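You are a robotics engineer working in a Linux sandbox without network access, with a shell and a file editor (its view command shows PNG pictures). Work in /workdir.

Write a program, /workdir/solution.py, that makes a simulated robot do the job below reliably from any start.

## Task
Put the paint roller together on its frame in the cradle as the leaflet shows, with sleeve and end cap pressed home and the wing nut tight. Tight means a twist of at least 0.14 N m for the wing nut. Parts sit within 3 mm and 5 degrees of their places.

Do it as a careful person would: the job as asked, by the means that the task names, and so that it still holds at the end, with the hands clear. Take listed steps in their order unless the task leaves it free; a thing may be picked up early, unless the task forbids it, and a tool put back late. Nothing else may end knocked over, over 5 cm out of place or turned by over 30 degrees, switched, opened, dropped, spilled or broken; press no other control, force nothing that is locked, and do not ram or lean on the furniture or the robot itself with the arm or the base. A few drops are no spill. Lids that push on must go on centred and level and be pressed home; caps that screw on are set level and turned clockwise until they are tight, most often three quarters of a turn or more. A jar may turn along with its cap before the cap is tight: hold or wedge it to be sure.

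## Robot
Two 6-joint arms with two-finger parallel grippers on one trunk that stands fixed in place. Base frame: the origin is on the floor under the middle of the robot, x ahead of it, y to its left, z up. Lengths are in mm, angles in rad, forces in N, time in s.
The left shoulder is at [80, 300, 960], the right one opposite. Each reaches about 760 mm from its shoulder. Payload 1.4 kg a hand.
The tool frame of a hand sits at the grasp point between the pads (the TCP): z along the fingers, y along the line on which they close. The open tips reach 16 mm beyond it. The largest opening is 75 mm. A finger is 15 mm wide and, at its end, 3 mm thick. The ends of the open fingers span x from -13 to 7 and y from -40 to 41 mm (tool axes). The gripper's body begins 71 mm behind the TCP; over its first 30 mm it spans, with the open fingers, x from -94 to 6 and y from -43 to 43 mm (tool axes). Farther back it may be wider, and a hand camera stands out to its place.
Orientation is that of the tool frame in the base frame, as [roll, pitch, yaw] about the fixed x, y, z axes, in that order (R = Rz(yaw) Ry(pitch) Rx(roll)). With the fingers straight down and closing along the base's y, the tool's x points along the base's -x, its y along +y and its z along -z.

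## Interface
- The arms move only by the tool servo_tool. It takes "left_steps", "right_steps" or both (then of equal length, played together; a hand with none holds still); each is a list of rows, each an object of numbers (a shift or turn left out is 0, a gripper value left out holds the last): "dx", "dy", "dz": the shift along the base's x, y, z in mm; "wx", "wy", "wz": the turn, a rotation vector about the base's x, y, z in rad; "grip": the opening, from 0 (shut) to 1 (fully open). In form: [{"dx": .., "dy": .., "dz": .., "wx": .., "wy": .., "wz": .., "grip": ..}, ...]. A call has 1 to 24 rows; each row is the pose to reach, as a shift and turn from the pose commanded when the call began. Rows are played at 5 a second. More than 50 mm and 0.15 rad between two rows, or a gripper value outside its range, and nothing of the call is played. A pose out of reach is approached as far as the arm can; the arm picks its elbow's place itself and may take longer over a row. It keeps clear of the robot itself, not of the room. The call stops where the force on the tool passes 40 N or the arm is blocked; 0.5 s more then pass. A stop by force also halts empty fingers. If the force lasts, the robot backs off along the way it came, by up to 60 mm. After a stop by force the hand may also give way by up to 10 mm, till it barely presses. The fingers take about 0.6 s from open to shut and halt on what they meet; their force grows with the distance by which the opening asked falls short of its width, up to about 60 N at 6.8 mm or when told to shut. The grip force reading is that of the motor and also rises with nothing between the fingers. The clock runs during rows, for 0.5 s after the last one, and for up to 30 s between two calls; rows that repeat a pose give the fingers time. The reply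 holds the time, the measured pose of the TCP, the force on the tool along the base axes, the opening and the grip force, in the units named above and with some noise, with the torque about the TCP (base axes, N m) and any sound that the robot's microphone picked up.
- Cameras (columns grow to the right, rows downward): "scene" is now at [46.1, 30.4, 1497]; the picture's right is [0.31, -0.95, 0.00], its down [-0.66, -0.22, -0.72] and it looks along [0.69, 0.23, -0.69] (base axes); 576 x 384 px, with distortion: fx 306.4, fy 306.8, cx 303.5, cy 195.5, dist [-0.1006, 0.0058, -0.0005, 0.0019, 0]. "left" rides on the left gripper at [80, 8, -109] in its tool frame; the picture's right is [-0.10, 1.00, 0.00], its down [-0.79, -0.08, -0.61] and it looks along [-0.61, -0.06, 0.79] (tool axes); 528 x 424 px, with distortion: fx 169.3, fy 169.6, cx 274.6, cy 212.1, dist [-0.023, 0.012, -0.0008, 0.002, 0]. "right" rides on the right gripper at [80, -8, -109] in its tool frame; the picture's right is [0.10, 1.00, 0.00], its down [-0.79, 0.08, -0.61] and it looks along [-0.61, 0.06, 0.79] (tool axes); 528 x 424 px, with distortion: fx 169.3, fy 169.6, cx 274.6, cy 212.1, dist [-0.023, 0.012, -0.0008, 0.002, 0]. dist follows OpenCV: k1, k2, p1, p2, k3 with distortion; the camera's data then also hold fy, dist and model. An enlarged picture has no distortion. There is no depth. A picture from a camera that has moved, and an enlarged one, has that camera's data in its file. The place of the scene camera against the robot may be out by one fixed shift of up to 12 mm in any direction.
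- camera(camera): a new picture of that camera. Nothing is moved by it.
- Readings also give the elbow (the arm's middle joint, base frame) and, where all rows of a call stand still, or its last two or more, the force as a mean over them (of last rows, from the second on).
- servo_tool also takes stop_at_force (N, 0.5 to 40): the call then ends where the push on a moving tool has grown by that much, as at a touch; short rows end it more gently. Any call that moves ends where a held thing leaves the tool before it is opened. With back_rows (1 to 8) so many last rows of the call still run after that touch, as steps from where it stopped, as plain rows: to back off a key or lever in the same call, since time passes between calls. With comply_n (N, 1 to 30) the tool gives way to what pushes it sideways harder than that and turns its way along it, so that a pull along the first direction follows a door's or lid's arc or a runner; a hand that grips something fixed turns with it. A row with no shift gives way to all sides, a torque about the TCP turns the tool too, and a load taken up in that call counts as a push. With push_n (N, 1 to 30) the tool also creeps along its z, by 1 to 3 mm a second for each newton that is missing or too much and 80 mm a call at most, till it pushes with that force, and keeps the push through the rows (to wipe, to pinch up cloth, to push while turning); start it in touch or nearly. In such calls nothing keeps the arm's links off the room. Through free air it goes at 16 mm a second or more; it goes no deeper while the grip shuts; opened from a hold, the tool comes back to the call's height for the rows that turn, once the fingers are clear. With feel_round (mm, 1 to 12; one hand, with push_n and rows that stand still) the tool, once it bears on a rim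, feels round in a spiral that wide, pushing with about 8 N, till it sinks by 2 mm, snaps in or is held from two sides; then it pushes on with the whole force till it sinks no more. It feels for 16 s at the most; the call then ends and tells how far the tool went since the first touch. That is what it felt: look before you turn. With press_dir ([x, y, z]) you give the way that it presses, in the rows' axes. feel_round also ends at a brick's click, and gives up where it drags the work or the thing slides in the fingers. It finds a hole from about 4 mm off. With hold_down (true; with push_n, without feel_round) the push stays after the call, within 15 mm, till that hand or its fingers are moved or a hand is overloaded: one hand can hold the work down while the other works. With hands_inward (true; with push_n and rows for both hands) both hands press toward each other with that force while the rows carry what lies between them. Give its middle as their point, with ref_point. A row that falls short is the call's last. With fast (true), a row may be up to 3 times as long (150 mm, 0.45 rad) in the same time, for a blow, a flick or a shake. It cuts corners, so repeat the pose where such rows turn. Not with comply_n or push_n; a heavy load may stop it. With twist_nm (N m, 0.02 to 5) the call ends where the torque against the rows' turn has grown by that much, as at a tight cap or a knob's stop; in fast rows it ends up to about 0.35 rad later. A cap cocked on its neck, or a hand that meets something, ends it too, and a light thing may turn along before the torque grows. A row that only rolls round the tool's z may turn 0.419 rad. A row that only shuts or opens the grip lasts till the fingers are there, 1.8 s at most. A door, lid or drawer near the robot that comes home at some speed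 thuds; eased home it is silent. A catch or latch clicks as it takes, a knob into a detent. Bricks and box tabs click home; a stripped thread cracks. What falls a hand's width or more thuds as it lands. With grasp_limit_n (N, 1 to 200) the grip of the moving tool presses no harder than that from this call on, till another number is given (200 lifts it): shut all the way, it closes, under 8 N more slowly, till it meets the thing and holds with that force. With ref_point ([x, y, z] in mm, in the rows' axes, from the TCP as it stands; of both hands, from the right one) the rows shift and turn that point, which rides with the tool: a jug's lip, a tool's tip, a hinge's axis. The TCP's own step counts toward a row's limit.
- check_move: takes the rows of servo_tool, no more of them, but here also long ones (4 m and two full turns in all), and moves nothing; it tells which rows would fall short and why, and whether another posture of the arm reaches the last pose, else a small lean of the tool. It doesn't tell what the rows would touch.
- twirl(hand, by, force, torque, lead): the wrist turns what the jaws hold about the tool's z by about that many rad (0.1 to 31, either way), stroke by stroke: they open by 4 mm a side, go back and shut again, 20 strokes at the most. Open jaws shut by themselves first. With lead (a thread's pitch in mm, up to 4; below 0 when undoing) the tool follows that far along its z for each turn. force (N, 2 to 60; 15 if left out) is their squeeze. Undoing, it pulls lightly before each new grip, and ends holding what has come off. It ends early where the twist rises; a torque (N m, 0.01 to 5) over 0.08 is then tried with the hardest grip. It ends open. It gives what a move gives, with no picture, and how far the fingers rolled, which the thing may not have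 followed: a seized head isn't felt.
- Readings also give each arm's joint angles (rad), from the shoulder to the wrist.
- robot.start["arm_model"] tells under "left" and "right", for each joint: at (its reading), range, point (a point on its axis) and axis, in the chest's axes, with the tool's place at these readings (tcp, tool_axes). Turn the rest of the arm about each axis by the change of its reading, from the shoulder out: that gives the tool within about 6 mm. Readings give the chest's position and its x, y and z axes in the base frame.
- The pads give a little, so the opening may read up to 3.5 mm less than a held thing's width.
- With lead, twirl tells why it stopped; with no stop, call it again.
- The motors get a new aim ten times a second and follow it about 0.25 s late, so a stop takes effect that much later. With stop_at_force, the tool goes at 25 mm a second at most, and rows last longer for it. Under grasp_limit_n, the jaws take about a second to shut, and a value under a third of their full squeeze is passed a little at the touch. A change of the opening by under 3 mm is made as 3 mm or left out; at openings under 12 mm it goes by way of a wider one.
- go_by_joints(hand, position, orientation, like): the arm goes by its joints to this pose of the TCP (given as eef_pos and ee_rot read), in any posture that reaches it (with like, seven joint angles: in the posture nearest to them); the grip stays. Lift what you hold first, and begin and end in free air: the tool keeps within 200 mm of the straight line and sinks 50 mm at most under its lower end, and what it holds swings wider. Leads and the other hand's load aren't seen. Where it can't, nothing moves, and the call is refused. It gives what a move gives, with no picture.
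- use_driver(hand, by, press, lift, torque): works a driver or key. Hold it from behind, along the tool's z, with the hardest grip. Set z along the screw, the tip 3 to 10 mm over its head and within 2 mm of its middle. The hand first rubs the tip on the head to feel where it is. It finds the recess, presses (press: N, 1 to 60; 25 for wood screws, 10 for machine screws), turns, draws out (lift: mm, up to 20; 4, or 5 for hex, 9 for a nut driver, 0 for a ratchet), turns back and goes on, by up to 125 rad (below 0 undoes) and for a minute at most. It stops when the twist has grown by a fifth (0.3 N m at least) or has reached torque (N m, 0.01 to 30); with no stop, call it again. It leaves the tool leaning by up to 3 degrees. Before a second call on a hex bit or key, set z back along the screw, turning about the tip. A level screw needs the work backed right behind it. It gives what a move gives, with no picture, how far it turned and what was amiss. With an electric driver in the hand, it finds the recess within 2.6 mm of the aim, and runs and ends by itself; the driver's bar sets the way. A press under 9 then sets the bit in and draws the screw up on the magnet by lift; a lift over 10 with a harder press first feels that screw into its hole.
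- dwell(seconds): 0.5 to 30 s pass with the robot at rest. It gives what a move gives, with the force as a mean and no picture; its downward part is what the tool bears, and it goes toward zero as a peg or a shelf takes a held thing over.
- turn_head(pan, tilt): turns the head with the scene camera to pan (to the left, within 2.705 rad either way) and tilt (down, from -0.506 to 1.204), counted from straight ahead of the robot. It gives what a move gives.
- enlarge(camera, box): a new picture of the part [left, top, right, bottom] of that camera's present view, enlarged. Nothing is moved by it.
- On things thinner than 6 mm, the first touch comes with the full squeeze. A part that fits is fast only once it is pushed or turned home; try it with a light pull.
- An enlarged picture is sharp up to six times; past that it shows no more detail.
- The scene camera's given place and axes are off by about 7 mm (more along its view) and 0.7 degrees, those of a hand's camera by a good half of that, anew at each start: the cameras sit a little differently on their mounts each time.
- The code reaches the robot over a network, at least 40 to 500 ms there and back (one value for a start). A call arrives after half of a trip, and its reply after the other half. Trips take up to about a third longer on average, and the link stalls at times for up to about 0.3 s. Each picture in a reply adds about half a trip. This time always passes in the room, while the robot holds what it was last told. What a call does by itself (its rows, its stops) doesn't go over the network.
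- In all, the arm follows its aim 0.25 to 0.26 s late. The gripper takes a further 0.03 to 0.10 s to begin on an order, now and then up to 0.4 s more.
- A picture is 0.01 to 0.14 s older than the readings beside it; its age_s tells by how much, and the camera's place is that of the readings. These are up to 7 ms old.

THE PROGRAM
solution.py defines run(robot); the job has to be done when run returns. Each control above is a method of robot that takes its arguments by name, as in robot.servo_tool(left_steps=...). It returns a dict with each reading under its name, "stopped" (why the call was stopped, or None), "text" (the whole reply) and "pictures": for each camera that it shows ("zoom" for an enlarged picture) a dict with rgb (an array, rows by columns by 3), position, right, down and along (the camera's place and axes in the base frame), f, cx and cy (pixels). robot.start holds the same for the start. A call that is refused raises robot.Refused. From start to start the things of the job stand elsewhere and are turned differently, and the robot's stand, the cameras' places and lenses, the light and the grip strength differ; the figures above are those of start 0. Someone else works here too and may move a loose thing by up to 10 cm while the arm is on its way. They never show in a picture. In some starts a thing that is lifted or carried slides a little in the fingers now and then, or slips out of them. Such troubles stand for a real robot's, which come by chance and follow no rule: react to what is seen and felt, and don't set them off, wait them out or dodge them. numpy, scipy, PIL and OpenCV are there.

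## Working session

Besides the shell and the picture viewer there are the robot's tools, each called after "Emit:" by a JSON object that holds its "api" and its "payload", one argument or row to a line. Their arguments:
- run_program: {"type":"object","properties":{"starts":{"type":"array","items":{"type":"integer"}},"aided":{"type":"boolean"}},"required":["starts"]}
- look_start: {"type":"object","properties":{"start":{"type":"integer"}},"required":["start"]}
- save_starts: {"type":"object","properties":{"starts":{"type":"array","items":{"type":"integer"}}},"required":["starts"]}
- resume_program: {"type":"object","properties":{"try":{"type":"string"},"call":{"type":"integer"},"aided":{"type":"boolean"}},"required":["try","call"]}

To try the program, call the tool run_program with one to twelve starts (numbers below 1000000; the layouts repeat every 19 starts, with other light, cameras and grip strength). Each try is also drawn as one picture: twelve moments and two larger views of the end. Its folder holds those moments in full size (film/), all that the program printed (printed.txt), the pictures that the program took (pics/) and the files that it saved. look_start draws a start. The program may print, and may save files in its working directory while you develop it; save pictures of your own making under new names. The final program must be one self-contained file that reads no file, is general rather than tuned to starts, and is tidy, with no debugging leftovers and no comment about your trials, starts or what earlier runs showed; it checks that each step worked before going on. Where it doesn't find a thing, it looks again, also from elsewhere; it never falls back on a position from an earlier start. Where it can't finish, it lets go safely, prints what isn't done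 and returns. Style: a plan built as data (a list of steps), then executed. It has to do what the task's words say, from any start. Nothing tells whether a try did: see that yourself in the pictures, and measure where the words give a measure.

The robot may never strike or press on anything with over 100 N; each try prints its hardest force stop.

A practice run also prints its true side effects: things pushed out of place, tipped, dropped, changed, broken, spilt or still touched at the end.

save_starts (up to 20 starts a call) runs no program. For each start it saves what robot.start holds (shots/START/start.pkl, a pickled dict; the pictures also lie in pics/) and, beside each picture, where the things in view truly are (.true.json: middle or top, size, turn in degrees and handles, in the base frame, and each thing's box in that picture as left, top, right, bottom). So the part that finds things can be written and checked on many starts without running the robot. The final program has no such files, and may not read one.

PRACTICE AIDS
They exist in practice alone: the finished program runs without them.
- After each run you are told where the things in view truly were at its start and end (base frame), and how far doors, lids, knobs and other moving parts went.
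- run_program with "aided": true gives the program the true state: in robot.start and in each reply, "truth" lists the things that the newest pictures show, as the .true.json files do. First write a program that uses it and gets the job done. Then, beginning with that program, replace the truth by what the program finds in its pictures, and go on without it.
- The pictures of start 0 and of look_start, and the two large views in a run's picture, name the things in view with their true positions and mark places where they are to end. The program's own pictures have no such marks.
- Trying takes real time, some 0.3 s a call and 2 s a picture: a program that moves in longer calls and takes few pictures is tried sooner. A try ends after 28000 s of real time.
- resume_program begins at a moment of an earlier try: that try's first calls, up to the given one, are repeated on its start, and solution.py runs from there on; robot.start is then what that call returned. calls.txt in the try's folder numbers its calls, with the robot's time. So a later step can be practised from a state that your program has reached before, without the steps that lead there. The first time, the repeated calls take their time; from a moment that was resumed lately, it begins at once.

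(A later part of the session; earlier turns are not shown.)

```bash
cd /workdir; cat src/p6* src/p7*
```

```text
# --------------------------------------------------------------------------------------- survey

ON_TABLE = [0.3, 0.003, 0.003]      # spreads of the height and the lean of a thing that rests on the table


def blobs(mask, weights=1):
    """The pixels of each patch of a mask, the stoutest first."""
    labels = cv2.connectedComponents(mask.astype(np.uint8))[1]
    depth = weights * cv2.distanceTransform(mask.astype(np.uint8), cv2.DIST_L2, 3)
    bulk = np.bincount(labels.ravel(), depth.ravel() ** 3) / np.bincount(labels.ravel()) ** 0.5
    return [np.argwhere(labels == i)[:, ::-1] for i in 1 + np.argsort(-bulk[1:])[:10]]


def opened(mask, size=5):
    """A mask without its thin streaks and with its cracks filled."""
    disc = cv2.getStructuringElement(cv2.MORPH_ELLIPSE, (size, size))
    return cv2.morphologyEx(cv2.morphologyEx(mask.astype(np.uint8), cv2.MORPH_OPEN, disc), cv2.MORPH_CLOSE, disc)


def cast(world, picture, pixels, height):
    """Where the rays through some pixels meet a level plane."""
    K = np.array([[picture.f[0], 0, picture.c[0]], [0, picture.f[1], picture.c[1]], Z])
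    flat = cv2.undistortPoints(np.array(pixels, float).reshape(-1, 1, 2), K, picture.dist)[:, 0]
    T = world.place(picture.camera + " camera")
    rays = np.c_[flat, np.ones(len(flat))] @ T[:3, :3].T
    return T[:3, 3] + rays * (height - T[2, 3]) / np.minimum(rays[:, 2:], -0.05)


def shadow(picture, T, pieces, margin=0):
    """The mask of the pixels that convex pieces at pose T (camera axes) cover."""
    mask = np.zeros(picture.size[::-1], np.uint8)
    for piece in pieces:
        points = apply(T, piece)
        if points[:, 2].max() > 0:
            hull = cv2.convexHull(picture.project(points).round().astype(np.int32))
            cv2.fillConvexPoly(mask, hull, 1)
    return cv2.dilate(mask, np.ones((2 * margin + 1,) * 2, np.uint8)) > 0


def find_cradle(world, picture):
    """Fits the cradle, which the frame's red handle gives away, and the axle."""
    red, green, blue = picture.smooth.transpose(2, 0, 1)
    middle = HANDLE.mean(0)
    for blob in blobs(red > 1.9 * np.maximum(green, blue) + 10)[:4]:
        points = cast(world, picture, blob, TABLE + middle[2])
        centre = points.mean(0)
        along = np.linalg.eigh(np.cov(points[:, :2].T) + np.eye(2))[1][:, 1]
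        places = [pose(centre, rot(Z * np.arctan2(-way * along[0], way * along[1]))) @ pose(-middle) for way in (1, -1)]
        guesses = [(None, T, [12, 12, 0, 0, 0, 0.08], middle) for T in places]
        zoom = world.shoot("scene", np.vstack([apply(T, SOLIDS["cradle"].corners) for T in places]))
        if world.see(zoom, "cradle", guesses):
            world.put("axle", "cradle", np.eye(4), [0.5, 0.5, 0.2, 0.008, 0.008, 0], Z * COLLAR)
            zoom = world.shoot("scene", apply(world.place("axle"), np.vstack([SOLIDS["cradle"].corners, Z * AXLE_TOP])))
            return world.see(zoom, "cradle") and world.see(zoom, "axle")
    return False


def tint(colours):
    logs = np.log(colours + 8)
    return logs - logs.mean(-1, keepdims=True)


def find_table(world, picture):
    """The table's extent, from the patch that is as blue as the top round the cradle."""
    ring = apply(world.place("cradle"), lathe((130, 0), (170, 0)) - Y * 80)
    pixels = picture.project(apply(inv(world.place("scene camera")), ring))
    top = np.percentile(tint(picture.colours(pixels[None])) @ (Z - X), 75)
    points = cast(world, picture, blobs(opened(tint(picture.smooth) @ (Z - X) > top - 0.12))[0], TABLE)
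    world.table = np.percentile(points[:, :2], [0.1, 99.9], axis=0)


def find_leaflet(world, picture):
    """Fits the leaflet's board, which stands somewhere behind the cradle."""
    xs = np.arange(world.place("cradle")[0, 3] + 60, world.table[1, 0] - 100, 50)
    ys = np.arange(world.table[0, 1] + 210, world.table[1, 1] - 190, 50)
    return world.see(picture, "leaflet", [(None, pose((x, y, TABLE)), [22, 22, 0, 0, 0.01, 0.12]) for x in xs for y in ys])


def oddities(world, picture, dismissed):
    """The patches of a picture that are on the table and aren't its top or anything known."""
    back = inv(world.place(picture.camera + " camera"))
    top = box(*(world.table + [[8], [-8]]).T, [TABLE])
    free = shadow(picture, back, [np.linspace(top[:2], top[2:], 9).reshape(-1, 3)])
    for solid, T, _ in world.screens(picture.camera):
        free &= ~shadow(picture, T, solid.pieces, 2 if solid in SOLIDS.values() else 10)
    if not free.any():
        return []
    plain = np.where(free[..., None], picture.rgb, np.median(picture.rgb[free], axis=0)).astype(np.uint8)
    ground = cv2.medianBlur(plain, 61).astype(np.float32)
    lighter = np.log((picture.smooth.sum(2) + 24) / (ground.sum(2) + 24))
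    tinted = np.linalg.norm(tint(picture.smooth) - tint(ground), axis=2)
    odd = tinted + 0.4 * np.maximum(lighter, -lighter - 0.3) > 0.13
    chipped = (tinted > 0.24) & (tinted < 0.6) & (lighter > 0)      # where the top's paint is off
    for points in dismissed:
        free &= ~shadow(picture, back, [points], 2)
    return blobs(opened(odd & free), 1 - 0.7 * chipped)


def resting(name, where, spread):
    """Guesses of how a part rests on the table, with its middle on the ray that where(height) follows."""
    part, guesses = PARTS[name], []
    for T, period in part.rests():
        middle = apply(T, Z * part.height / 2)
        spot = where(TABLE + middle[2]) - middle
        for yaw in np.arange(0, period, np.pi / 8) if period else [0]:
            guesses.append((None, pose(spot, rot(Z * yaw)) @ T, [spread, spread, *ON_TABLE, 0.15 * (period > 0)],
                            Z * part.height / 2))
    return guesses


def identify(world, picture, blob, names):
    """Takes a close look at a patch, and keeps the one of these parts that fits it best."""
    def where(height):
        return cast(world, picture, blob.mean(0), height)[0]

    points = cast(world, picture, blob, TABLE)
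    size = norm(np.ptp(points, axis=0))
    zoom = world.shoot(picture.camera, where(TABLE + 15) + box(*[(-45, 45)] * 2, [0]))
    fits = []
    for name in names:
        if size < 3.5 * norm(np.ptp(SOLIDS[name].corners, axis=0)):
            fit = world.match(zoom, name, resting(name, where, 4 + 0.06 * size))
            world.forget(name)
            if fit is not None and fit.merit > 0.6 - 0.15 * PARTS[name].winged and fit.colour() in PARTS[name].colours:
                fits.append(fit)
    if fits:
        world.accept(max(fits, key=lambda fit: fit.merit))
    return bool(fits)


def find_parts(world, picture, names, patience=10):
    """Searches a picture of the table for those of these parts whose place isn't known."""
    dismissed = []
    while len(dismissed) < patience and (missing := [name for name in names if name not in world.values]):
        patches = oddities(world, picture, dismissed)
        if not patches:
            break
        if not identify(world, picture, patches[0], missing):
            dismissed.append(cast(world, picture, patches[0], TABLE))
    return all(name in world.values for name in names)


# ------------------------------------------------------------------------------------- planning

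HOVER = 60.0                                    # the straight way down to a grasp and up from it
SPAN = PARTS[NUT].holds[0].opening              # of the fingers while they swing round the wing nut
TIP = np.array([6.3, 0, 16])                    # between the fingertips' corners, lowest when the tool leans
TRUNK = Solid(box((-150, 130), (-380, 380), (0, 900)), spacing=500)


def other(hand):
    return HANDS[1 - HANDS.index(hand)]


def lifted(T, heights):
    """Pose T raised by each of some heights."""
    return np.array([pose(Z * height) @ T for height in heights])


def clearance(world, hand, qs, width=None, ignore=()):
    """For each row of joint readings, how far the arm and what it holds are from everything else.

    The fingertips may come 5 mm nearer to the table.  Its left and far edges count as walls, and
    its right edge as the start of higher furniture with tall things at the back.
    """
    (front, right), (back, left) = world.table
    *limbs, (fingers, tool) = world.limbs(hand, np.array(qs))
    carried = [(SOLIDS[name], tool @ world.values[name], 12) for name in world.children(hand) if name not in ignore]
    body = [(fingers if width is None else gripper(width), tool, 8), (*limbs[-1], 15), *carried]
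    body += [(*limb, 40) for limb in limbs[:-1]]
    clouds = [solid.dots(spacing) @ T[:, :3, :3].transpose(0, 2, 1) + T[:, None, :3, 3] for solid, T, spacing in body]
    points = np.concatenate(clouds, axis=1)
    x, y, z = np.moveaxis(points, -1, 0)
    gaps = np.min([z - TABLE + 5 * (np.arange(z.shape[1]) < clouds[0].shape[1]), left - y, back - x,
                   np.maximum(np.maximum(y - right, front - 30 - x), z - TABLE - 180),
                   np.maximum(y - right, front + 280 - x)], axis=0)
    things = [(SOLIDS[name], world.place(name)) for name in SOLIDS
              if name in world.values and name not in ignore and world.parents[name] != hand]
    things += [] if other(hand) in ignore else world.limbs(other(hand), world.arms[other(hand)].q)
    for solid, T in things + [(TRUNK, np.eye(4))]:
        corners = apply(T, solid.corners)
        (x0, y0, z0), (x1, y1, z1) = corners.min(0) - 60, corners.max(0) + 60
        near = (x > x0) & (x < x1) & (y > y0) & (y < y1) & (z > z0) & (z < z1)
        gaps[near] = np.minimum(gaps[near], solid.gap(apply(inv(T), points[near])))
    return np.minimum(gaps.min(1), 60)


def route(world, hand, goal, width=None):
    """Joint readings that lead clear of everything to a goal, by way of a point above if need be."""
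    arm, rng = world.arms[hand], np.random.default_rng(0)
    width = max(arm.width, width or 0)
    ends = np.array([arm.q, goal])
    slack = clearance(world, hand, ends, round(width, 1)) - 2

    def clear(path):
        path = np.vstack([np.linspace(a, b, 3 + int(3 * n)) for a, b, n in zip(path, path[1:], arm.stride(path))])
        way = np.r_[0, np.cumsum(arm.stride(path))]
        need = np.minimum(np.minimum(slack[0] + 8 * way, slack[1] + 8 * (way[-1] - way)), 25)
        return all((clearance(world, hand, path[i::4], round(width, 1)) >= need[i::4]).all() for i in range(min(4, len(path))))

    if clear(ends):
        return ends[1:]
    vias = ends[0] + rng.uniform(0, 1, (1500, 2, 1)) * (ends[1] - ends[0]) + rng.normal(0, 0.3, (1500, 2, 6))
    vias[:1000, 1] = vias[:1000, 0]
    vias = vias[arm.leeway(vias).min(1) > 0.05]
    paths = [np.vstack([ends[0], via, ends[1]]) for via in vias]
    paths.sort(key=lambda path: arm.stride(path).sum() + 3 * np.abs(np.diff(path, axis=0)).sum())
    for path in paths[:400]:
        if clearance(world, hand, path[1:3], round(width, 1)).min() > 25 and clear(path):
            return path[1:]
    raise Trouble(f"there is no clear way for the {hand} arm")


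@dataclass(frozen=True)
class Grasp:
    """A way to hold a part: the hand, the hold, and the fingers' tilt about the line on which they close."""

    hand: str
    hold: Hold
    tilt: float

    def tool(self):
        """The tool's pose in the part's frame."""
        hold = self.hold
        pads = pose(hold.point, rot(X * hold.roll) @ lean(0, self.tilt))
        return pads @ pose((0.45 * hold.depth - 2.85, 0, hold.depth - 16))

    @property
    def before(self):
        """The tool's pose in the part's frame, before the fingers come in along its axis."""
        return pose(Z * self.hold.entry) @ self.tool


def alike(name, T):
    """The poses in which a part is the same as at pose T."""
    part = PARTS[name]
    spun = T @ hinge(2, np.arange(0, 360, 180 if part.winged else 10) * DEG)
    return np.concatenate([spun, spun @ pose(Z * part.height) @ FLIP]) if part.reversible else spun


def reaches(world, name, T):
    """For each grasp that gets at a part resting at pose T: its merit, and the part's pose to take it at."""
    found, places = {}, alike(name, T)
    for (hand, arm), (rank, hold) in itertools.product(world.arms.items(), enumerate(PARTS[name].holds)):
        options = [Grasp(hand, hold, tilt) for tilt in hold.tilts]
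        tools = places[:, None] @ np.array([grasp.tool for grasp in options])
        outside = places[:, None] @ np.array([grasp.before for grasp in options])
        qs = np.array([world.joints(hand, tools)]
                      + [world.joints(hand, pose(Z * height) @ outside) for height in HOVER * np.array([0.1, 0.3, 0.65, 1])])
        leeway = np.minimum(arm.leeway(qs).min(0), arm.leeway(world.joints(hand, pose(Z * HOVER) @ tools)))
        floor = np.vstack([PALM.corners, gripper(hold.opening).corners + Z * -3])
        leeway[(tools[..., 2, :3] @ floor.T).min(-1) + tools[..., 2, 3] < TABLE + 2] = -1
        i, j = np.nonzero(leeway > 0.04)
        for first in range(0, len(i), 200):
            a, b = i[first:first + 200], j[first:first + 200]
            gaps = np.full(len(a), np.inf)
            for q in qs:
                if len(a):
                    gaps = np.minimum(gaps, clearance(world, hand, q[a, b], hold.opening, (name, other(hand))))
                    a, b, gaps = a[gaps > 3], b[gaps > 3], gaps[gaps > 3]
            merits = np.minimum(leeway[a, b], 0.2) + np.minimum(gaps, 14) / 40 - 0.03 * np.abs(qs[0, a, b, 4:]).sum(1)
            merits -= 0.3 * np.abs(tools[a, b, 2, 1]) * (not hold.side) + 0.2 * (not hold.plain) + 0.02 * rank
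            for place, k, merit in zip(places[a], b, merits):
                if merit > found.get(options[k], (-np.inf,))[0]:
                    found[options[k]] = merit, place
    return found


def ease(world, name):
    """The merit of the best grasp on a part where it is."""
    return max([merit for merit, _ in reaches(world, name, world.place(name)).values()], default=-1)


def in_the_way(world, name):
    """The neighbour without which a hand could get at a part."""
    for neighbour in world.children(None):
        if neighbour != name and norm(world.between(name, neighbour)[0][:3, 3]) < 250:
            with world.supposing():
                world.forget(neighbour)
                if ease(world, name) > 0:
                    return neighbour
    raise Trouble(f"no hand can get at the {name}")


def mounting(world, name, grasp):
    """How a grasp puts a part on the axle: the merit, the heading, and the lowest height that the hand can go to."""
    if not grasp.hold.plain or not 20 * DEG < grasp.tilt < 120 * DEG:
        return None
    part, arm = PARTS[name], world.arms[grasp.hand]
    headings = np.arange(-90, 91, 5) * DEG
    heights = np.r_[part.seat + np.array([0, 3, 7, 12, 18, 26, 36]), AXLE_TOP, AXLE_TOP + 30]
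    qs = world.joints(grasp.hand, world.place("axle") @ hinge(2, headings)[:, None] @ lifted(grasp.tool, heights))
    leeway = arm.leeway(qs).min(1)
    merits = np.minimum(leeway, 0.2) - 0.1 * np.abs(qs[:, -1, 4:]).sum(1)
    best = None
    for i in sorted(np.flatnonzero(leeway > 0.05), key=lambda i: -merits[i])[:9:2]:
        gaps = clearance(world, grasp.hand, qs[i], part.width + 14, (name, *HANDS))
        free = np.minimum.accumulate(gaps[::-1])[::-1] > 2.5
        if free[:7].any():
            low = heights[np.argmax(free)]
            merit = merits[i] - 0.004 * (low - part.seat) - 0.03 * part.holds.index(grasp.hold)
            best = (merit, headings[i], low) if best is None or merit > best[0] else best
    return best


def poking(world, point, width, ignore):
    """The hand and the tool's pose that set the fingertips' lower corners on a point as steeply as may be."""
    options = list(itertools.product(np.arange(-90, 91, 5) * DEG, np.arange(20, 71, 2.5) * DEG))
    tools = np.array([pose(point, lean(*option)) @ pose(-TIP) for option in options])
    found = []
    for hand, arm in world.arms.items():
        qs = world.joints(hand, tools)
        leeway = np.minimum(arm.leeway(qs), arm.leeway(world.joints(hand, pose(Z * 45) @ tools)))
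        costs = np.array(options)[:, 1] + np.abs(qs[:, 4:]).sum(1) - 2 * np.minimum(leeway, 0.2)
        for i in sorted(np.flatnonzero(leeway > 0.06), key=lambda i: costs[i])[:20]:
            if clearance(world, hand, qs[[i]], width, (*ignore, *HANDS))[0] > 4:
                found.append((costs[i], hand, tools[i]))
    if not found:
        raise Trouble("no hand can get at the top of the axle")
    return min(found, key=lambda option: option[0])[1:]


def spanner(world, heading, tilt):
    """The tool's pose with the fingers on either side of the wing nut."""
    return world.place("axle") @ pose(Z * (world.values[NUT][2, 3] + 14), lean(heading, tilt)) @ pose(-4 * Z)


def swivel(world):
    """The hand and the tilt with which the fingers can swing widest round the wing nut, and the headings' range."""
    headings, found = np.arange(-130, 131, 5) * DEG, []
    for hand, tilt in itertools.product(HANDS, np.array([60, 70, 80, 90]) * DEG):
        qs = world.joints(hand, np.array([spanner(world, heading, tilt) for heading in headings]))
        free = np.flatnonzero(world.arms[hand].leeway(qs) > 0.1)
        if len(free):
            free = free[clearance(world, hand, qs[free], SPAN, ("axle", *PARTS, *HANDS)) > 15]
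        for span in np.split(headings[free], np.flatnonzero(np.diff(free) > 1) + 1):
            if len(span) > 20:
                spare = max(np.ptp(span) - 130 * DEG, 0) / 2
                found.append((np.ptp(span) - 2 * spare - 0.2 * tilt, hand, tilt, span[0] + spare, span[-1] - spare))
    if not found:
        raise Trouble(f"no hand has room to turn the {NUT}")
    return max(found)[1:]


def free_spots(world, name):
    """A few open places on the table before the cradle."""
    (front, right), (_, left) = world.table
    axle = world.place("axle")[:3, 3]
    spots = box(np.arange(front + 70, axle[0] - 80, 30), np.arange(right + 150, left - 150, 30), [TABLE + 10])
    gaps = np.min([SOLIDS[thing].gap(apply(inv(world.place(thing)), spots))
                   for thing in SOLIDS if thing in world.values and thing != name], axis=0)
    merits, found = np.minimum(gaps, 120) - 0.1 * np.abs(spots[:, 1]) - 0.3 * np.abs(spots[:, 0] - 460), []
    while len(found) < 4 and merits.max() > -100:
        found.append(spots[np.argmax(merits)] - 10 * Z)
        merits[np.linalg.norm(spots - found[-1], axis=1) < 110] = -np.inf
    return found


def stagings(world, name):
    """Open places to set a part down, the best first: for each, what reaches() gives."""
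    part = PARTS[name]
    for spot in free_spots(world, name):
        for rest, period in part.rests()[:2]:
            for yaw in np.arange(0, period, np.pi / 6) if period else [0]:
                puts = reaches(world, name, pose(spot, rot(Z * yaw)) @ rest)
                rolls = period and not part.winged
                yield {grasp: (merit - 0.15 * bool(rolls), place) for grasp, (merit, place) in puts.items()
                       if not grasp.hold.side or place[2, 2] > 0.9}


def choose(world, name, takes, aside=False):
    """The best of some grasps on a part, with a pose to set it down at for a better one if need be, or if it goes aside."""
    @functools.cache
    def fitness(grasp):
        way = mounting(world, name, grasp)
        return -np.inf if way is None else way[0]

    plans = [] if aside else [(merit + fitness(grasp), grasp, None) for grasp, (merit, _) in takes.items()]
    enough = min(0.45, max([merit for merit, _ in takes.values()], default=-np.inf) + 0.1)
    places = stagings(world, name)
    while max([plan[0] for plan in plans], default=-np.inf) < enough and (puts := next(places, None)) is not None:
        onward = max([merit + fitness(grasp) for grasp, (merit, _) in puts.items()], default=-np.inf)
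        for grasp in puts.keys() & takes.keys():
            merit = min(puts[grasp][0], takes[grasp][0]) + 0.15
            plans.append((min(merit, onward) - 0.05 if onward > -np.inf else merit - 1, grasp, puts[grasp][1]))
    merit, grasp, stage = max(plans, key=lambda plan: plan[0], default=(-np.inf, None, None))
    if merit == -np.inf:
        raise Trouble(f"no hand can get at the {name}")
    return grasp, stage


def vantages(world, hand, point, across=None):
    """Joint readings from which a hand's camera has a free view of a point: across a direction, else from above."""
    arm, eye = world.arms[hand], world.values[hand + " camera"][:3, 3]
    options = list(itertools.product(np.arange(-120, 121, 15) * DEG, np.arange(15, 76, 15) * DEG, (230, 300, 380)))
    sights = np.array([lean(heading, np.pi / 2 - dip)[:, 2] for heading, dip, _ in options])
    axes = np.array([lean(heading, 78 * DEG - dip) for heading, dip, _ in options])
    eyes = point - sights * np.array(options)[:, 2:]
    qs = world.joints(hand, np.array([pose(p - R @ eye, R) for p, R in zip(eyes, axes)]))
    _, dips, distances = np.array(options).T
    merits = dips if across is None else -0.3 * dips - 1.5 * (sights @ across) ** 2
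    merits = merits - distances / 600 - 0.1 * np.abs(qs[:, 4:]).sum(1)
    order = [i for i in np.argsort(-merits) if arm.leeway(qs[i]) > 0.08]
    screens = [(solid, inv(T)) for solid, T in world.limbs(other(hand), world.arms[other(hand)].q)[:-1]]
    screens += [(SOLIDS[name], inv(world.place(name))) for name in ("cradle", "leaflet") if name in world.values]
    return [qs[i] for i, gap in zip(order, clearance(world, hand, qs[order])) if gap > 45
            and not any(solid.hides(apply(T, eyes[i]), apply(T, [point]), 8 * (solid in LIMBS.values()))[0]
                        for solid, T in screens)]
```

```bash
cd /workdir; cat src/p8*
```

```text
# --------------------------------------------------------------------------------------- moving

def travel(world, hand, goal, width=None):
    """Goes clear of everything to joint readings."""
    if world.arms[hand].leeway(goal) < 0:
        raise Trouble(f"a place is out of the {hand} arm's reach")
    world.arms[hand].synchronise()
    world.arms[hand].follow(route(world, hand, goal, width), width=width)


def steer(world, hand, T, pace=0.25):
    """Moves the tool along a straight line to pose T."""
    arm, start = world.arms[hand], world.place(hand)
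    step = offset(start, T)
    path = world.joints(hand, np.array([start @ nudge(share * step) for share in np.linspace(0, 1, 7)[1:]]))
    if arm.leeway(path).min() < -0.05:
        raise Trouble(f"a place is out of the {hand} arm's reach")
    arm.follow(path, pace)


def rise(world, hand, height, pace=0.4):
    steer(world, hand, pose(Z * height) @ world.place(hand), pace)


def withdraw(world, hand):
    """Raises a hand that is close to things, as far as it can go straight up or till it is clear."""
    arm = world.arms[hand]
    if world.table is not None:
        heights = np.arange(0, 200, 10)
        qs = world.joints(hand, lifted(world.place(hand), heights))
        qs = qs[:max(1, np.argmin(np.r_[arm.leeway(qs) > 0.02, False]))]
        height = heights[np.argmax(np.minimum(clearance(world, hand, qs), 35))]
        if height:
            rise(world, hand, height)


def nod(world, hand, height, pace=0.1):
    """Raises or lowers the tool by the shoulder alone, which keeps it on a truer line than all joints would."""
    arm = world.arms[hand]
    arm.follow([arm.q + np.eye(6)[1] * height / arm.jacobian(arm.q, 0 * Z)[2, 1]], pace, rest=2)


def home(arm):
    return arm.solve(pose((230, 1.07 * arm.base[1], 1010), lean(0, 20 * DEG)))


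def park(world):
    """Takes the hands out of the scene camera's view of the table, the nearer one first."""
    for hand in sorted(HANDS, key=lambda hand: world.place(hand)[0, 3]):
        arm = world.arms[hand]
        if norm(arm.q - home(arm)) > 0.1:
            travel(world, hand, home(arm))


def watch(world, hand, point, across=None, choice=0):
    """Brings a hand's camera to a view of a point; tells whether there is one."""
    views = vantages(world, hand, point, across)
    if len(views) > choice:
        travel(world, hand, views[choice], None if world.children(hand) else Arm.OPENING)
    return len(views) > choice


def approach(world, hand, T, width, point):
    """Takes a tool to pose T near the axle, and the other hand to watch a point from the side.

    Gives the cameras that have the work in view.
    """
    goal, helper = world.joints(hand, T), world.arms[other(hand)]
    if clearance(world, hand, [goal], width, ["axle", "cradle", *PARTS])[0] < 40:
        travel(world, other(hand), home(helper))
    travel(world, hand, goal, width)
    if not watch(world, other(hand), point, unit(T[:3, 2] * [1, 1, 0])):
        return [hand, "scene"]
    world.look(other(hand), "cradle")
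    return [hand, other(hand)]


# --------------------------------------------------------------------------------------- seeing

def corners(world, name):
    return apply(world.place(name), world.solid(name).corners)


def stack(world):
    return ["axle", *world.children("axle")]


def survey(world):
    """Confirms or finds anew each part that should be loose on the table."""
    park(world)
    loose = [name for name in PARTS if world.parents.get(name) is None]
    picture = world.shoot("scene", box(*world.table.T, [TABLE]), 0)
    for name in loose:
        if name in world.values and world.see(picture, name, least=0.5) is False and not world.look("scene", name):
            world.forget(name)
    return find_parts(world, picture, loose)


def see_held(world, picture, name):
    """Fits a part that is in a hand, where it may have slid."""
    hand, pads = world.parents[name], pose(R=world.values[name][:3, :3].T)
    about = inv(world.values[name])[:3, 3]
    pads[:3, 3] = about
    if picture.camera == hand:
        world.loosen(name, [0.3, 0.1, 0.3, 0.003, 0.006, 0.003], pads)
    found = world.see(picture, name)
    if found is False and picture.camera == hand:
        return world.see(picture, name, [(hand, world.values[name], [7, 1, 7, 0.06, 0.25, 0.06], about)])
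    return found


def see_stack(world, picture, but=None):
    """Fits the axle and the parts on it: first as a whole, which is hard to mistake, then one by one."""
    found = world.see(picture, "stack", [("axle", np.eye(4), [0.8, 0.8, 0.5, 0.008, 0.008, 0], 150 * Z)], 0.35)
    world.forget("stack")
    for thing in stack(world)[::-1] if found else ():
        if thing != but:
            world.see(picture, thing)
    return found


def look_at_work(world, cameras, name, low=AXLE_TOP - 45):
    """Looks at a part together with the axle and what is on it, from a height up."""
    for camera in cameras:
        points = np.vstack([corners(world, name), apply(world.place("axle"), box((-9, 9), (-9, 9), (low, low + 45)))])
        picture = world.shoot(camera, points)
        see_stack(world, picture)
        if world.parents[name] in HANDS and not see_held(world, picture, name) and camera == world.parents[name]:
            raise Trouble(f"the {name} isn't seen in the hand")


def jolt(world):
    """Allows for the frame's having shifted in the cradle under a touch, and the parts on their axle."""
    world.loosen("axle", [0.4, 0.8, 0.1, 0.008, 0.004, 0], pose(Z * 20))
    for name in world.children("axle"):
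        T = world.values[name]
        centred = pose(Z * T[2, 3], swing(T[:3, 2], Z) @ T[:3, :3])
        world.put(name, "axle", centred, [0.6, 0.6, 0.5, 0.012, 0.012, 0.1 * PARTS[name].winged])


def on_axle(world, name):
    """A part's pose against the axle: how far its lower face is off the axis, its height, and its lean."""
    T = world.between("axle", name)[0]
    return norm(T[:2, 3]), T[2, 3], angle(T[:3, 2], Z)


# ------------------------------------------------------------------------------------- handling

def holding(world, name):
    """Whether the fingers stand as far apart as they would on a part."""
    grasp = world.grasps[name]
    return 0.4 * grasp.hold.width < world.arms[grasp.hand].width < 2 * PARTS[name].radius + 3


def check_hold(world, name):
    hand = world.parents[name]
    if not holding(world, name) or not see_held(world, world.shoot(hand, corners(world, name)), name):
        raise Trouble(f"the {name} isn't seen in the hand")


def pick(world, name, grasp, place):
    """Takes a part that stands at a pose on the table, and lifts it."""
    hand, hold, arm = grasp.hand, grasp.hold, world.arms[grasp.hand]
    spin, tolerance = inv(world.place(name)) @ place, np.array([1.6, 1.6, 1.2, 0.025, 0.025, 0.05])

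    def goal(tool, height=0):
        return pose(Z * height) @ world.place(name) @ spin @ tool

    def close_in(tool, height):
        steer(world, hand, goal(tool, height))
        for _ in range(3):
            if world.look(hand, name) is False:
                raise Trouble(f"the {name} has moved")
            if arm.miss(world.joints(hand, goal(tool)), 11 * Z, tolerance) < 1.3:
                break
            arm.settle(world.joints(hand, goal(tool)), 11 * Z, tolerance)

    travel(world, hand, world.joints(hand, goal(grasp.before, HOVER)), hold.opening)
    if not world.look(hand, name):
        raise Trouble(f"the {name} isn't where it was")
    close_in(grasp.before, 8)
    if hold.entry:
        close_in(grasp.tool, 0)
    arm.grip(PARTS[name].squeeze)
    world.grasps[name] = grasp
    if not holding(world, name) or arm.width < hold.width - 6 and hold.plain:
        raise Trouble(f"the fingers missed the {name}")
    spread = [2.5, 0.7, 2.5, 0.03, 0.06, 0.03] if hold.plain else [3, 3, 3, 0.15, 0.15, 0.15]
    world.put(name, hand, inv(grasp.tool), spread, hold.point)
    rise(world, hand, HOVER)
    check_hold(world, name)


def let_go(world, hand, width, height):
    """Opens the fingers and draws them up and away."""
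    world.arms[hand].fingers(width, rows=3)
    rise(world, hand, height)


def set_down(world, name, stage):
    """Puts a held part on the table at a pose, to be taken anew."""
    hand = world.parents[name]

    def goal(height):
        return pose(Z * height) @ stage @ inv(world.values[name])

    travel(world, hand, world.joints(hand, goal(HOVER)))
    world.look(hand, "cradle")
    see_held(world, world.shoot(hand, corners(world, name)), name)
    steer(world, hand, goal(6))
    world.arms[hand].settle(world.joints(hand, goal(5)), 11 * Z, [5, 5, 3, 0.03, 0.03, 0.1])
    nod(world, hand, -14)
    world.forget(name)
    let_go(world, hand, world.grasps[name].hold.opening, HOVER)


def put_back(world, name):
    """Sets a held part down in the open, in whichever way its grasp allows."""
    grasp = world.grasps[name]
    for puts in stagings(world, name):
        if grasp in puts:
            return set_down(world, name, puts[grasp][1])
    raise Trouble(f"there is no place to put the {name}")


def align(world, name, cameras, heading, height, tolerance):
    """Brings the middle of a held part's lower face to a height over the axle, looking after each move."""
    hand = world.parents[name]
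    for _ in range(7):
        look_at_work(world, cameras, name, PARTS[name].mouth - 45)
        goal = world.joints(hand, world.place("axle") @ pose(Z * height, rot(Z * heading)) @ inv(world.values[name]))
        if world.arms[hand].miss(goal, world.values[name][:3, 3], tolerance) < 1.2:
            return
        world.arms[hand].settle(goal, world.values[name][:3, 3], tolerance)


def started(world, name):
    """Whether a held part has come far enough onto the axle to be let go."""
    part = PARTS[name]
    off, height, _ = on_axle(world, name)
    if part.winged:
        return off < 1.5 and height < AXLE_TOP
    return off < 3 and height < (AXLE_TOP - 5 if part.mouth == AXLE_TOP else part.mouth + 1)


def thread(world, name):
    """Brings a held part over the axle, starts it there, and lowers it as far as the hand can go."""
    hand, part = world.parents[name], PARTS[name]
    way = mounting(world, name, world.grasps[name])
    if way is None:
        raise Trouble(f"the hold on the {name} doesn't suit the axle")
    _, heading, low = way

    def goal(height):
        return world.place("axle") @ pose(Z * height, rot(Z * heading)) @ inv(world.values[name])

    cameras = approach(world, hand, goal(AXLE_TOP + 30), None, apply(world.place("axle"), Z * part.mouth))
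    look_at_work(world, cameras, name, COLLAR)
    tolerance = np.array([0.7, 0.7, 2, 0.017, 0.017, 0.08]) * (1 if part.mouth == AXLE_TOP else 1.5)
    steer(world, hand, goal(part.mouth + 8))
    for _ in range(4):
        align(world, name, cameras, heading, part.mouth + 4, tolerance)
        nod(world, hand, -20)
        jolt(world)
        look_at_work(world, cameras, name, part.mouth - 45)
        if started(world, name):
            break
        nod(world, hand, part.mouth + 5 - on_axle(world, name)[1])
    else:
        raise Trouble(f"the {name} doesn't go on")
    if part.mouth == AXLE_TOP and not part.winged:
        steer(world, hand, goal(max(low, part.seat + part.snug) + 1), 0.15)
    return cameras


def leave(world, name):
    """Lets go of a part on the axle and takes the hand up, clear of the axle."""
    hand, part = world.parents[name], PARTS[name]
    T = world.between("axle", name)[0]
    height = T[2, 3] if part.winged else part.seat + part.snug
    world.put(name, "axle", pose(Z * height, swing(T[:3, 2], Z) @ T[:3, :3]), [1, 1, 3, 0.02, 0.02, 0.2 * part.winged])
    let_go(world, hand, part.width + 14, TABLE + AXLE_TOP + 45 - world.place(hand)[2, 3])


def measure(world, name, cameras):
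    """Finds a part on the axle; gives its height above its seat, or None if it isn't seen there."""
    part, seen = PARTS[name], False
    guesses = [("axle", pose(Z * height, rot(Z * yaw)), [0.6, 0.6, 4, 0.02, 0.02, 0.15 * part.winged])
               for height in np.arange(part.seat, AXLE_TOP + 5, 10) for yaw in np.arange(0, 180 if part.winged else 1, 15) * DEG]
    span = box(*[(-part.radius, part.radius)] * 2, (part.seat - 25, max(part.seat + part.height + 10, AXLE_TOP)))
    jolt(world)
    for camera in cameras:
        picture = world.shoot(camera, apply(world.place("axle"), span))
        if see_stack(world, picture, name) is not False or not part.winged:
            seen = world.see(picture, name, [None] if seen else guesses, 0.5) or seen
    return on_axle(world, name)[1] - part.seat if seen else None


def touch(world, name, width):
    """Sets two fingertips, this far apart, lightly on top of a part on the axle; gives the hand and the cameras."""
    def top():
        return apply(world.place(name), Z * PARTS[name].height)

    def goal(height):
        return pose(top() + Z * height, T[:3, :3]) @ pose(-TIP)

    hand, T = poking(world, top(), width, [name])
    arm, tolerance = world.arms[hand], np.array([1.2, 1.2, 2, 0.02, 0.02, 0.06])
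    cameras = approach(world, hand, goal(45), width, top())
    look_at_work(world, cameras, name)
    steer(world, hand, goal(8))
    for _ in range(4):
        look_at_work(world, cameras, name)
        if arm.miss(world.joints(hand, goal(4)), TIP, tolerance) < 1.3:
            break
        arm.settle(world.joints(hand, goal(4)), TIP, tolerance)
    nod(world, hand, top()[2] - apply(world.place(hand), TIP)[2] - 6)
    return hand, cameras


def find_nut(world, hand):
    """Finds the wing nut on the axle; gives its height above its seat."""
    for camera in (hand, hand, "scene"):
        height = measure(world, NUT, [camera])
        if height is not None:
            return height
        world.loosen(hand + " offset", np.full(6, 0.005))
    world.forget(NUT)
    raise Trouble(f"the {NUT} isn't seen on the axle")


def sweep(world, hand, tilt, heading):
    """Swings the fingers round the wing nut to a heading."""
    headings = np.linspace(yaw_of(world.between("axle", hand)[0]), heading, 10)[1:]
    path = world.joints(hand, np.array([spanner(world, heading, tilt) for heading in headings]))
    world.arms[hand].follow(path, 0.9)


def stroke(world, hand, tilt, start, end, squeeze):
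    """Grips the wing nut at a heading, turns the hand to another and lets go.  The squeeze limits the twist.

    Gives the twist at the end, how far the nut has turned, and its height above its seat.
    """
    arm, before, half = world.arms[hand], yaw_of(world.values[NUT]), (start - end) / 2
    sweep(world, hand, tilt, start)
    arm.settle(world.joints(hand, spanner(world, start, tilt)), 4 * Z, [4, 3, 4, 0.1, 0.1, 0.15], tries=4)
    arm.grip(squeeze)
    with contextlib.suppress(Stopped):
        sweep(world, hand, tilt, end)
    twist = arm.twist
    arm.fingers(SPAN)
    height = find_nut(world, hand)
    return twist, half + wrap(before - yaw_of(world.values[NUT]) - half, np.pi), height
```

```bash
cd /workdir; cat src/p9*; cat dev.py; cat x9.py; cat build.py ed.py
```

```text
# ------------------------------------------------------------------------------------------ job

TIGHT = 0.3     # N m as read: the twist asked for, and the joints' friction with a margin


def get_ready(world):
    """Lifts the hands out of the way and finds the cradle, the table and the leaflet."""
    for arm in world.arms.values():
        T = arm.tool(arm.q)
        arm.follow([arm.solve(pose((*T[:2, 3], 1000), lean(0, 20 * DEG))), home(arm)])
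        arm.synchronise()
    for pan, tilt in ((0, 0.92), (0.15, 0.85), (-0.15, 1), (0.5, 0.8), (-0.5, 0.8)):
        picture = world.turn_head(pan, tilt)
        if find_cradle(world, picture):
            find_table(world, picture)
            if find_leaflet(world, picture):
                return
    raise Trouble("the cradle or the leaflet isn't seen")


def calibrate(world, hand):
    """Learns an arm's errors from how its camera sees its fingers and the cradle."""
    world.see(world.shoot(hand, apply(world.place(hand), box((0, 5), (-40, 40), (-25, 16)))), hand)
    seen = 0
    for across in (X, Y, unit(X + Y), unit(X - Y)):
        if seen < 2 and watch(world, hand, apply(world.place("cradle"), (0, -50, 110)), across):
            picture = world.shoot(hand, np.vstack([corners(world, "cradle"), corners(world, "axle")]), 25)
            seen += bool(world.see(picture, "cradle") and world.see(picture, "axle"))
    park(world)
    if not seen:
        raise Trouble(f"the {hand} camera doesn't see the cradle")


def locate(world, name):
    """Finds a part that isn't mounted: on the table, else on the axle, else from above with the hands' cameras."""
    survey(world)
    if name in world.values or measure(world, name, ["scene"]) is not None:
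        return
    for x, y in ((90, -80), (60, 150), (-130, 60), (-120, -220), (60, -280), (-80, 330)):
        point = apply(world.place("axle"), (x, y, 0))
        for hand in sorted(HANDS, key=lambda hand: norm(world.arms[hand].base - point)):
            if watch(world, hand, point):
                picture = world.shoot(hand)
                world.see(picture, "cradle")
                found = find_parts(world, picture, [name], patience=4)
                park(world)
                if found:
                    return
    raise Trouble(f"the {name} isn't seen")


def move_aside(world, name):
    """Sets a part down in the open."""
    takes = reaches(world, name, world.place(name))
    grasp, stage = choose(world, name, takes, aside=True)
    pick(world, name, grasp, takes[grasp][1])
    set_down(world, name, stage)


def make_room(world):
    """Moves into the open each part that the growing roller would put out of reach."""
    for turn_, name in enumerate(PARTS):
        with contextlib.suppress(Trouble):
            if name not in world.values:
                locate(world, name)
        if world.parents.get(name, "axle") is None:
            with world.supposing():
                for earlier in list(PARTS)[:turn_]:
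                    world.put(earlier, "axle", pose(Z * PARTS[earlier].seat), np.zeros(6))
                later = ease(world, name)
            if later < 0.2 and ease(world, name) > later + 0.1:
                move_aside(world, name)
                survey(world)


def fetch(world, name):
    """Takes up a part with a hold that suits the axle, after clearing its way or setting it down anew if need be."""
    for _ in range(5):
        locate(world, name)
        if world.parents[name] == "axle":
            return
        takes = reaches(world, name, world.place(name))
        if not takes:
            move_aside(world, in_the_way(world, name))
            continue
        grasp, stage = choose(world, name, takes)
        pick(world, name, grasp, takes[grasp][1])
        if stage is None:
            return
        set_down(world, name, stage)
    raise Trouble(f"no hold on the {name} suits the axle")


def mount(world, name):
    """Puts a part on the axle."""
    cameras = []
    if world.parents.get(name) != "axle":
        fetch(world, name)
    if world.parents[name] in HANDS:
        cameras = thread(world, name)[1:]
        leave(world, name)
    height = measure(world, name, cameras + ["scene"])
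    if height is None:
        world.forget(name)
    if height is None or height > PARTS[name].snug + 3:
        raise Trouble(f"the {name} isn't down on the axle")


def press(world, name, width):
    """Presses a part home with two fingertips, this far apart, harder each time till it is seen to be down."""
    hand, cameras = touch(world, name, width)
    for force in (16, 22, 28, 34):
        world.arms[hand].push(-force * Z, TIP)
        height = measure(world, name, cameras[::-1])
        if height is None or height < 1:
            break
        nod(world, hand, TABLE + PARTS[name].seat + PARTS[name].height + height - apply(world.place(hand), TIP)[2] - 5)
    rise(world, hand, TABLE + AXLE_TOP + 45 - world.place(hand)[2, 3])
    height = measure(world, name, cameras)
    if height is None or height > 1.5:
        raise Trouble(f"the {name} isn't home")


def tighten(world):
    """Runs the wing nut down by quarter turns, held by its tips and by its sides in turn, and makes it tight."""
    if world.parents.get(NUT) != "axle":
        mount(world, NUT)
    hand, tilt, low, high = swivel(world)
    middle = spanner(world, (low + high) / 2, tilt)
    travel(world, other(hand), home(world.arms[other(hand)]))
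    travel(world, hand, world.joints(hand, pose(Z * 45) @ middle), SPAN)
    find_nut(world, hand)
    steer(world, hand, spanner(world, (low + high) / 2, tilt))
    down = False
    for _ in range(70):
        yaw = yaw_of(world.values[NUT])
        if down:
            # Fingers that close at a slant to the wings bear on them squarely, and can't slip off.
            starts = np.linspace(low + 25 * DEG, high, 30)
            slants = (yaw + 90 * DEG - starts) % np.pi
            best = np.argmin(np.abs(slants - 40 * DEG) + 0.2 * np.abs(starts - (low + high) / 2))
            start, squeeze = starts[best], 20 if slants[best] < 60 * DEG else 40
            end = start - np.clip(90 * DEG - slants[best], 10 * DEG, 25 * DEG)
        else:
            start, squeeze = high - (high - yaw) % (90 * DEG), 15
            end = max(high - (100 if abs(wrap(start - yaw, np.pi)) < 0.1 else 115) * DEG, low)
        twist, turned, height = stroke(world, hand, tilt, start, end, squeeze)
        if down and twist > TIGHT and turned < 8 * DEG:
            rise(world, hand, 50)
            return
        down = height < 1.5 and (twist > TIGHT or turned < max(start - end - 35 * DEG, (start - end) / 2))
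    raise Trouble(f"the {NUT} doesn't come tight")


def inspect(world):
    """Takes the hands clear and sees that the parts which show are at their places."""
    park(world)
    for name in ("hub", "sleeve", "end cap", "bush", NUT):
        height = measure(world, name, ["scene"])
        if height is not None and abs(height) > 3:
            raise Trouble(f"the {name} is {height:.0f} mm off its place")


def recover(world):
    """Leaves a held part on the axle or on the table, and takes the empty hands into the open."""
    for hand, arm in world.arms.items():
        for name in world.children(hand):
            arm.grip(PARTS[name].squeeze)
            if not holding(world, name):
                world.forget(name)
            elif started(world, name):
                leave(world, name)
            else:
                withdraw(world, hand)
                put_back(world, name)
        if arm.squeeze > 3:
            arm.fingers(arm.width + 16, rows=3)
        withdraw(world, hand)
    park(world)


PLAN = [
    (get_ready,),
    (calibrate, "left"),
    (calibrate, "right"),
    (make_room,),
    (mount, "hub"),
    (mount, "spacer tube"),
    (mount, "sleeve"),
    (press, "sleeve", 42),
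    (mount, "end cap"),
    (press, "end cap", 24),
    (mount, "bush"),
    (mount, NUT),
    (tighten,),
    (inspect,),
]


def execute(world, plan, attempts=5):
    """Does the steps in their order, each anew after a mishap.  Gives those that aren't done."""
    for done, (step, *details) in enumerate(plan):
        for _ in range(attempts):
            try:
                step(world, *details)
                break
            except (Trouble, world.robot.Refused) as trouble:
                print(f"{step.__name__}: {trouble}")
            for _ in range(attempts):
                with contextlib.suppress(Trouble, world.robot.Refused):
                    recover(world)
                    break
        else:
            return plan[done:]
    return []


def run(robot):
    undone = execute(World(robot), PLAN)
    for step, *details in undone:
        print("Not done:", step.__name__, *details[:1])
    if not undone:
        print("The roller is assembled and its wing nut is tight.")
import pickle, time, traceback, sys
np.set_printoptions(precision=2, suppress=True, linewidth=170)
NOTES=[]
def note(*a):
    NOTES.append(f'[{len(REC.log)+REC.base} t{REC.clock:.0f}] '+' '.join(f'{x:.2f}' if isinstance(x,float) else str(x) for x in a))
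class Recorder:
    def __init__(s, robot): s.r=robot; s.start=robot.start; s.Refused=robot.Refused; s.log=[]; s.tag=''; s.clock=0; s.truth={}; s.base=0; s.states={}
    def __getattr__(s, name):
        f=getattr(s.r,name)
        def call(**k):
            try: r=f(**k)
            except s.Refused as e: note('REFUSED',name,e); raise
            s.clock=r.get('clock',s.clock)
            for t in r.get('truth',[]) or []: s.truth[t['name']]=t
            e=dict(r,name=name,args=k,tag=s.tag,n=len(s.log)+1+s.base,fits=[],pictures=r.get('pictures',{}) if name in('camera','enlarge') else {})
            if name=='servo_tool': e['aim']={h:a.aim for h,a in W.arms.items()}
            s.log.append(e)
            if r.get('stopped'): note('STOP',r['stopped'])
            snd=[l for l in r.get('text','').splitlines() if any(w in l.lower() for w in('sound','click','thud','crack'))]
            if snd: note('SOUND',snd)
            return r
        return call
def _pack(x): return (x.hand,tuple(vars(x.hold).values()),x.tilt,'G') if isinstance(x,Grasp) else x
def _unpack(x): return Grasp(x[0],Hold(*x[1]),x[2]) if isinstance(x,tuple) and x[-1:]==('G',) else x
def state(w):
    return dict(grasps={k:_pack(g) for k,g in w.grasps.items()},cov=w.cov.astype(np.float64),values=dict(w.values),parents=dict(w.parents),mounts=w.mounts,table=w.table,extra={k:v for k,v in vars(w).items() if k not in('cov','values','parents','mounts','table','robot','arms','lenses','blocks','grasps')},
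      arms={h:{k:(v.copy() if hasattr(v,'copy') else v) for k,v in vars(a).items() if k!='robot'} for h,a in w.arms.items()},lenses={c:dict(size=l.size,f=l.f,c=l.c,dist=l.dist) for c,l in w.lenses.items()})
def restore(robot,s):
    w=World.__new__(World); w.robot=robot; w.blocks={n:slice(6*i,6*i+6) for i,n in enumerate(World.NAMES)}; w.arms={}; w.lenses={}
    for k in('cov','values','parents','mounts','table'): setattr(w,k,s[k])
    vars(w).update(s['extra']); w.grasps={k:_unpack(g) for k,g in s.get('grasps',{}).items()}
    if len(w.cov)<6*len(World.NAMES): w.cov=np.pad(w.cov,(0,6*len(World.NAMES)-len(w.cov)))
    for h,d in s['arms'].items(): a=w.arms[h]=Arm.__new__(Arm); vars(a).update(dict(dict(astray=False),**d),robot=robot)
    for c,d in s['lenses'].items(): l=w.lenses[c]=Picture.__new__(Picture); vars(l).update(d)
    return w
_init=World.__init__
def _i(s,r):
    global W; W=s; _init(s,r)
World.__init__=_i
_match=World.match
def _m(s,pic,name,g):
    f=_match(s,pic,name,g)
    if f is not None and len(f.outline)>=15 and f.merit>-9:
        gg,ss=f.outline.edges(2); e=[e for e in REC.log if any(p['rgb'] is pic.rgb for p in e['pictures'].values())]
        if e: e[-1]['fits'].append(dict(name=name,support=f.support,merit=f.merit,px=f.outline.pixels.astype(np.float32),good=(np.abs(gg)<1)&(ss>.4),nudge=f.nudge,T=f.outline.T))
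    return f
World.match=_m
_see=World.see
def _s(s,pic,name,*a,**k):
    r=_see(s,pic,name,*a,**k)
    if r is False and (name=='stack' or s.parents.get(name)!='axle' and name!='axle'): note('  unseen',name,pic.camera)
    return r
World.see=_s
def _short(x):
    if isinstance(x,Grasp): return f'{x.hand[0]}/{x.hold.station}{"" if x.hold.plain else "*"}/{x.tilt/DEG:.0f}'
    if isinstance(x,(tuple,list)): return '('+','.join(map(_short,x))+')'
    if isinstance(x,np.ndarray): return 'T'+str(x[:3,3].round()) if x.shape==(4,4) else str(x.round(2))
    return f'{x:.2f}' if isinstance(x,float) else str(x)
def _trace(n,keep):
    f=globals()[n]
    @functools.wraps(f)
    def g(w,*a,**k):
        old=REC.tag
        if keep: REC.tag=n+' '+' '.join(x for x in a[:1] if isinstance(x,str)); REC.states[len(REC.log)+REC.base,n]=pickle.dumps((state(w),[_pack(x) for x in a])); note('>',n,_short(a))
        try: r=f(w,*a,**k)
        except Trouble as e:
            if not hasattr(e,'said'): e.said=1; note('TROUBLE',e)
            raise
        finally: REC.tag=old
        if n=='look_at_work': T=w.between('axle',a[1])[0]; note('   at',T[:3,3],'lean',T[:2,2]/DEG,'w',w.arms[a[0][0]].width if a[0][0] in HANDS else '')
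        elif n=='stroke': e=[e for e in REC.log if e['name']=='servo_tool'][-2]; note(f'   stroke {a[2]/DEG:.0f}>{a[3]/DEG:.0f} F{a[4]} tz {r[0]} turned {r[1]/DEG:.0f} h {r[2]:.1f} w',e[a[0]+'_width'],'yaw',round(yaw_of(w.values[NUT])/DEG%180))
        elif n=='measure' and (REC.tag.startswith('tighten') or not REC.tag) and r is not None: pass
        elif n=='pick': note('   held',offset(inv(a[1].tool),w.values[a[0]])*[1,1,1,57,57,57],'w',w.arms[a[1].hand].width)
        elif r is not None and n!='survey': note('   ',n,'=',_short(r))
        return r
    globals()[n]=g; return f,g
_map=dict([_trace(n,True) for n in 'get_ready calibrate mount survey pick set_down thread leave press make_room move_aside put_back tighten inspect recover'.split() if n in globals()]+[_trace(n,False) for n in 'choose measure look_at_work stroke swivel ease'.split() if n in globals()])
PLAN=[(_map.get(s[0],s[0]),*s[1:]) for s in PLAN]
_run=run
def run(robot):
    global REC,W
    REC=Recorder(robot); t0=time.time()
    try:
        if 'SAVED' in globals():
            import base64,zlib
            S=pickle.loads(zlib.decompress(base64.b64decode(SAVED))); key=min(S,key=lambda k:norm(S[k][0]-np.r_[robot.start['left_eef_pos'],robot.start['right_eef_pos']]))
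            st,args=pickle.loads(S[key][1]); W=restore(REC,st); REC.base=key[1]
            args=[_unpack(x) for x in args]
            if 'resumed' in globals(): resumed(W,*args)
            else: execute(W,PLAN[[(s[0].__name__,*s[1:2]) for s in PLAN].index((key[2],*args[:1])):])
        else: _run(REC)
    except Exception: print(''.join(traceback.format_exc().splitlines(True)[-5:])); note(traceback.format_exc())
    finally:
        pickle.dump(dict(start=dict(robot.start),log=REC.log,states=REC.states),open('log.pkl','wb')); open('notes.txt','w').write('\n'.join(NOTES)+'\n')
        print('calls',len(REC.log),'pics',sum(bool(e['pictures']) for e in REC.log),'clock',REC.clock,'real',round(time.time()-t0))
def stand(world,n):
    takes=reaches(world,n,world.place(n)); plans=[]
    for spot in free_spots(world,n):
        puts=reaches(world,n,pose(spot))
        plans+=[(min(puts[g][0],takes[g][0]),g,puts[g][1]) for g in puts.keys()&takes.keys()]
        if plans: break
    _,g,stage=max(plans,key=lambda p:p[0]); pick(world,n,g,takes[g][1]); set_down(world,n,stage); survey(world)
def dry(world):
    n='end cap'; fetch(world,n); g=world.grasps[n]; hand=g.hand; arm=world.arms[hand]
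    hs=np.arange(-90,91,5)*DEG
    qs=world.joints(hand,pose(world.place('sleeve')[:3,3])@hinge(2,hs)[:,None]@lifted(g.tool,[86,130]))
    heading=hs[np.argmax(np.minimum(arm.leeway(qs).min(1),.2)-.1*np.nan_to_num(np.abs(qs[:,-1,4:]).sum(1)))]
    def base():
        T=world.place('sleeve'); return pose(apply(T,Z*50)-Z*50)
    goal=lambda h: base()@pose(Z*h,rot(Z*heading))@inv(world.values[n])
    cams=approach(world,hand,goal(130),None,apply(base(),Z*100))
    def look():
        for c in cams:
            p=world.shoot(c,np.vstack([corners(world,n),corners(world,'sleeve')])); world.see(p,'sleeve')
            see_held(world,p,n) if world.parents[n]==hand else world.see(p,n)
        T=inv(base())@world.place(n); note('###',T[:3,3]-86*Z,T[:2,2]/DEG,[(f['name'],round(f['support'],2)) for e in REC.log[-2:] for f in e['fits']])
    look(); steer(world,hand,goal(108)); tol=np.array([1,1,2,.025,.025,.1])
    for _ in range(4):
        look(); q=world.joints(hand,goal(104))
        if arm.miss(q,world.values[n][:3,3],tol)<1.2: break
        arm.settle(q,world.values[n][:3,3],tol)
    steer(world,hand,goal(94),0.12); world.loosen('sleeve',[2,2,0,0.01,0.01,0]); look()
    arm.fingers(g.hold.opening,rows=3)
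    world.put(n,None,base()@pose(Z*87),[1.5,1.5,2,.02,.02,0]); world.loosen('sleeve',[1,1,0,0.01,0.01,0]); look(); look()
    note('### truth',REC.truth.get('roller sleeve'),REC.truth.get('roller end cap'))
    arm.settle(world.joints(hand,base()@pose(Z*88,rot(Z*heading))@g.tool),11*Z,[1.6,1.6,1.2,.03,.03,.1])
    arm.grip(25); world.put(n,hand,world.between(hand,n)[0],[2,1,2,.03,.06,.03],g.hold.point); rise(world,hand,45,.2); check_hold(world,n); put_back(world,n)
def resumed(world,*a):
    global alike
    n='sleeve'; survey(world); T=world.place(n); old=alike
    if T[1,2]<0: world.values[n]=world.values[n]@pose(Z*100)@FLIP
    alike=lambda name,T: T@hinge(2,np.arange(0,360,10)*DEG) if name==n else old(name,T)
    stand(world,n); dry(world)
"""python3 build.py final | dev [extra files] [run_dir:call:step ...] -> solution.py"""
import sys,glob,pickle,zlib,base64,numpy as np
s=''.join(open(p).read() for p in sorted(glob.glob('src/p*.py')))
if sys.argv[1]!='final':
    S={}
    for a in sys.argv[2:]:
        if ':' not in a: s+='\n\n'+open(a).read()+'\n'; continue
        r,n,step=a.split(':'); D=pickle.load(open(f'runs/{r}/log.pkl','rb')); e=[e for e in D['log'] if e['n']<=int(n) and 'left_eef_pos' in e][-1]
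        S[r,int(n),step]=(np.r_[e['left_eef_pos'],e['right_eef_pos']],D['states'][int(n),step])
    if S: s+='\nSAVED=%r\n'%base64.b64encode(zlib.compress(pickle.dumps(S)))
    s+='\n'+open('dev.py').read()
open('solution.py','w').write(s); compile(s,'solution.py','exec'); print(len(s.splitlines()),'lines')
def sub(f,a,b,n=1):
    import glob
    f=glob.glob(f'/workdir/src/{f}*.py')[0] if not f.endswith('.py') else f
    s=open(f).read(); assert s.count(a)>=1,(f,a); open(f,'w').write(s.replace(a,b) if n==0 else s.replace(a,b,n))
def fn(f,name,new):
    """replace top-level def/class `name` by text"""
    import glob,re
    f=glob.glob(f'/workdir/src/{f}*.py')[0]; s=open(f).read()
    m=re.search(r'^(?:@.*\n)*(?:def|class) '+name+r'\b.*?(?=\n\n\n|\Z)',s,re.S|re.M) if False else re.search(r'^(?:def|class) '+name+r'\b.*?(?=\n\n\n|\n\Z)',s,re.S|re.M); assert m,name
    open(f,'w').write(s[:m.start()]+new.strip('\n')+s[m.end():] if new else s[:m.start()]+s[m.end()+3:])
```

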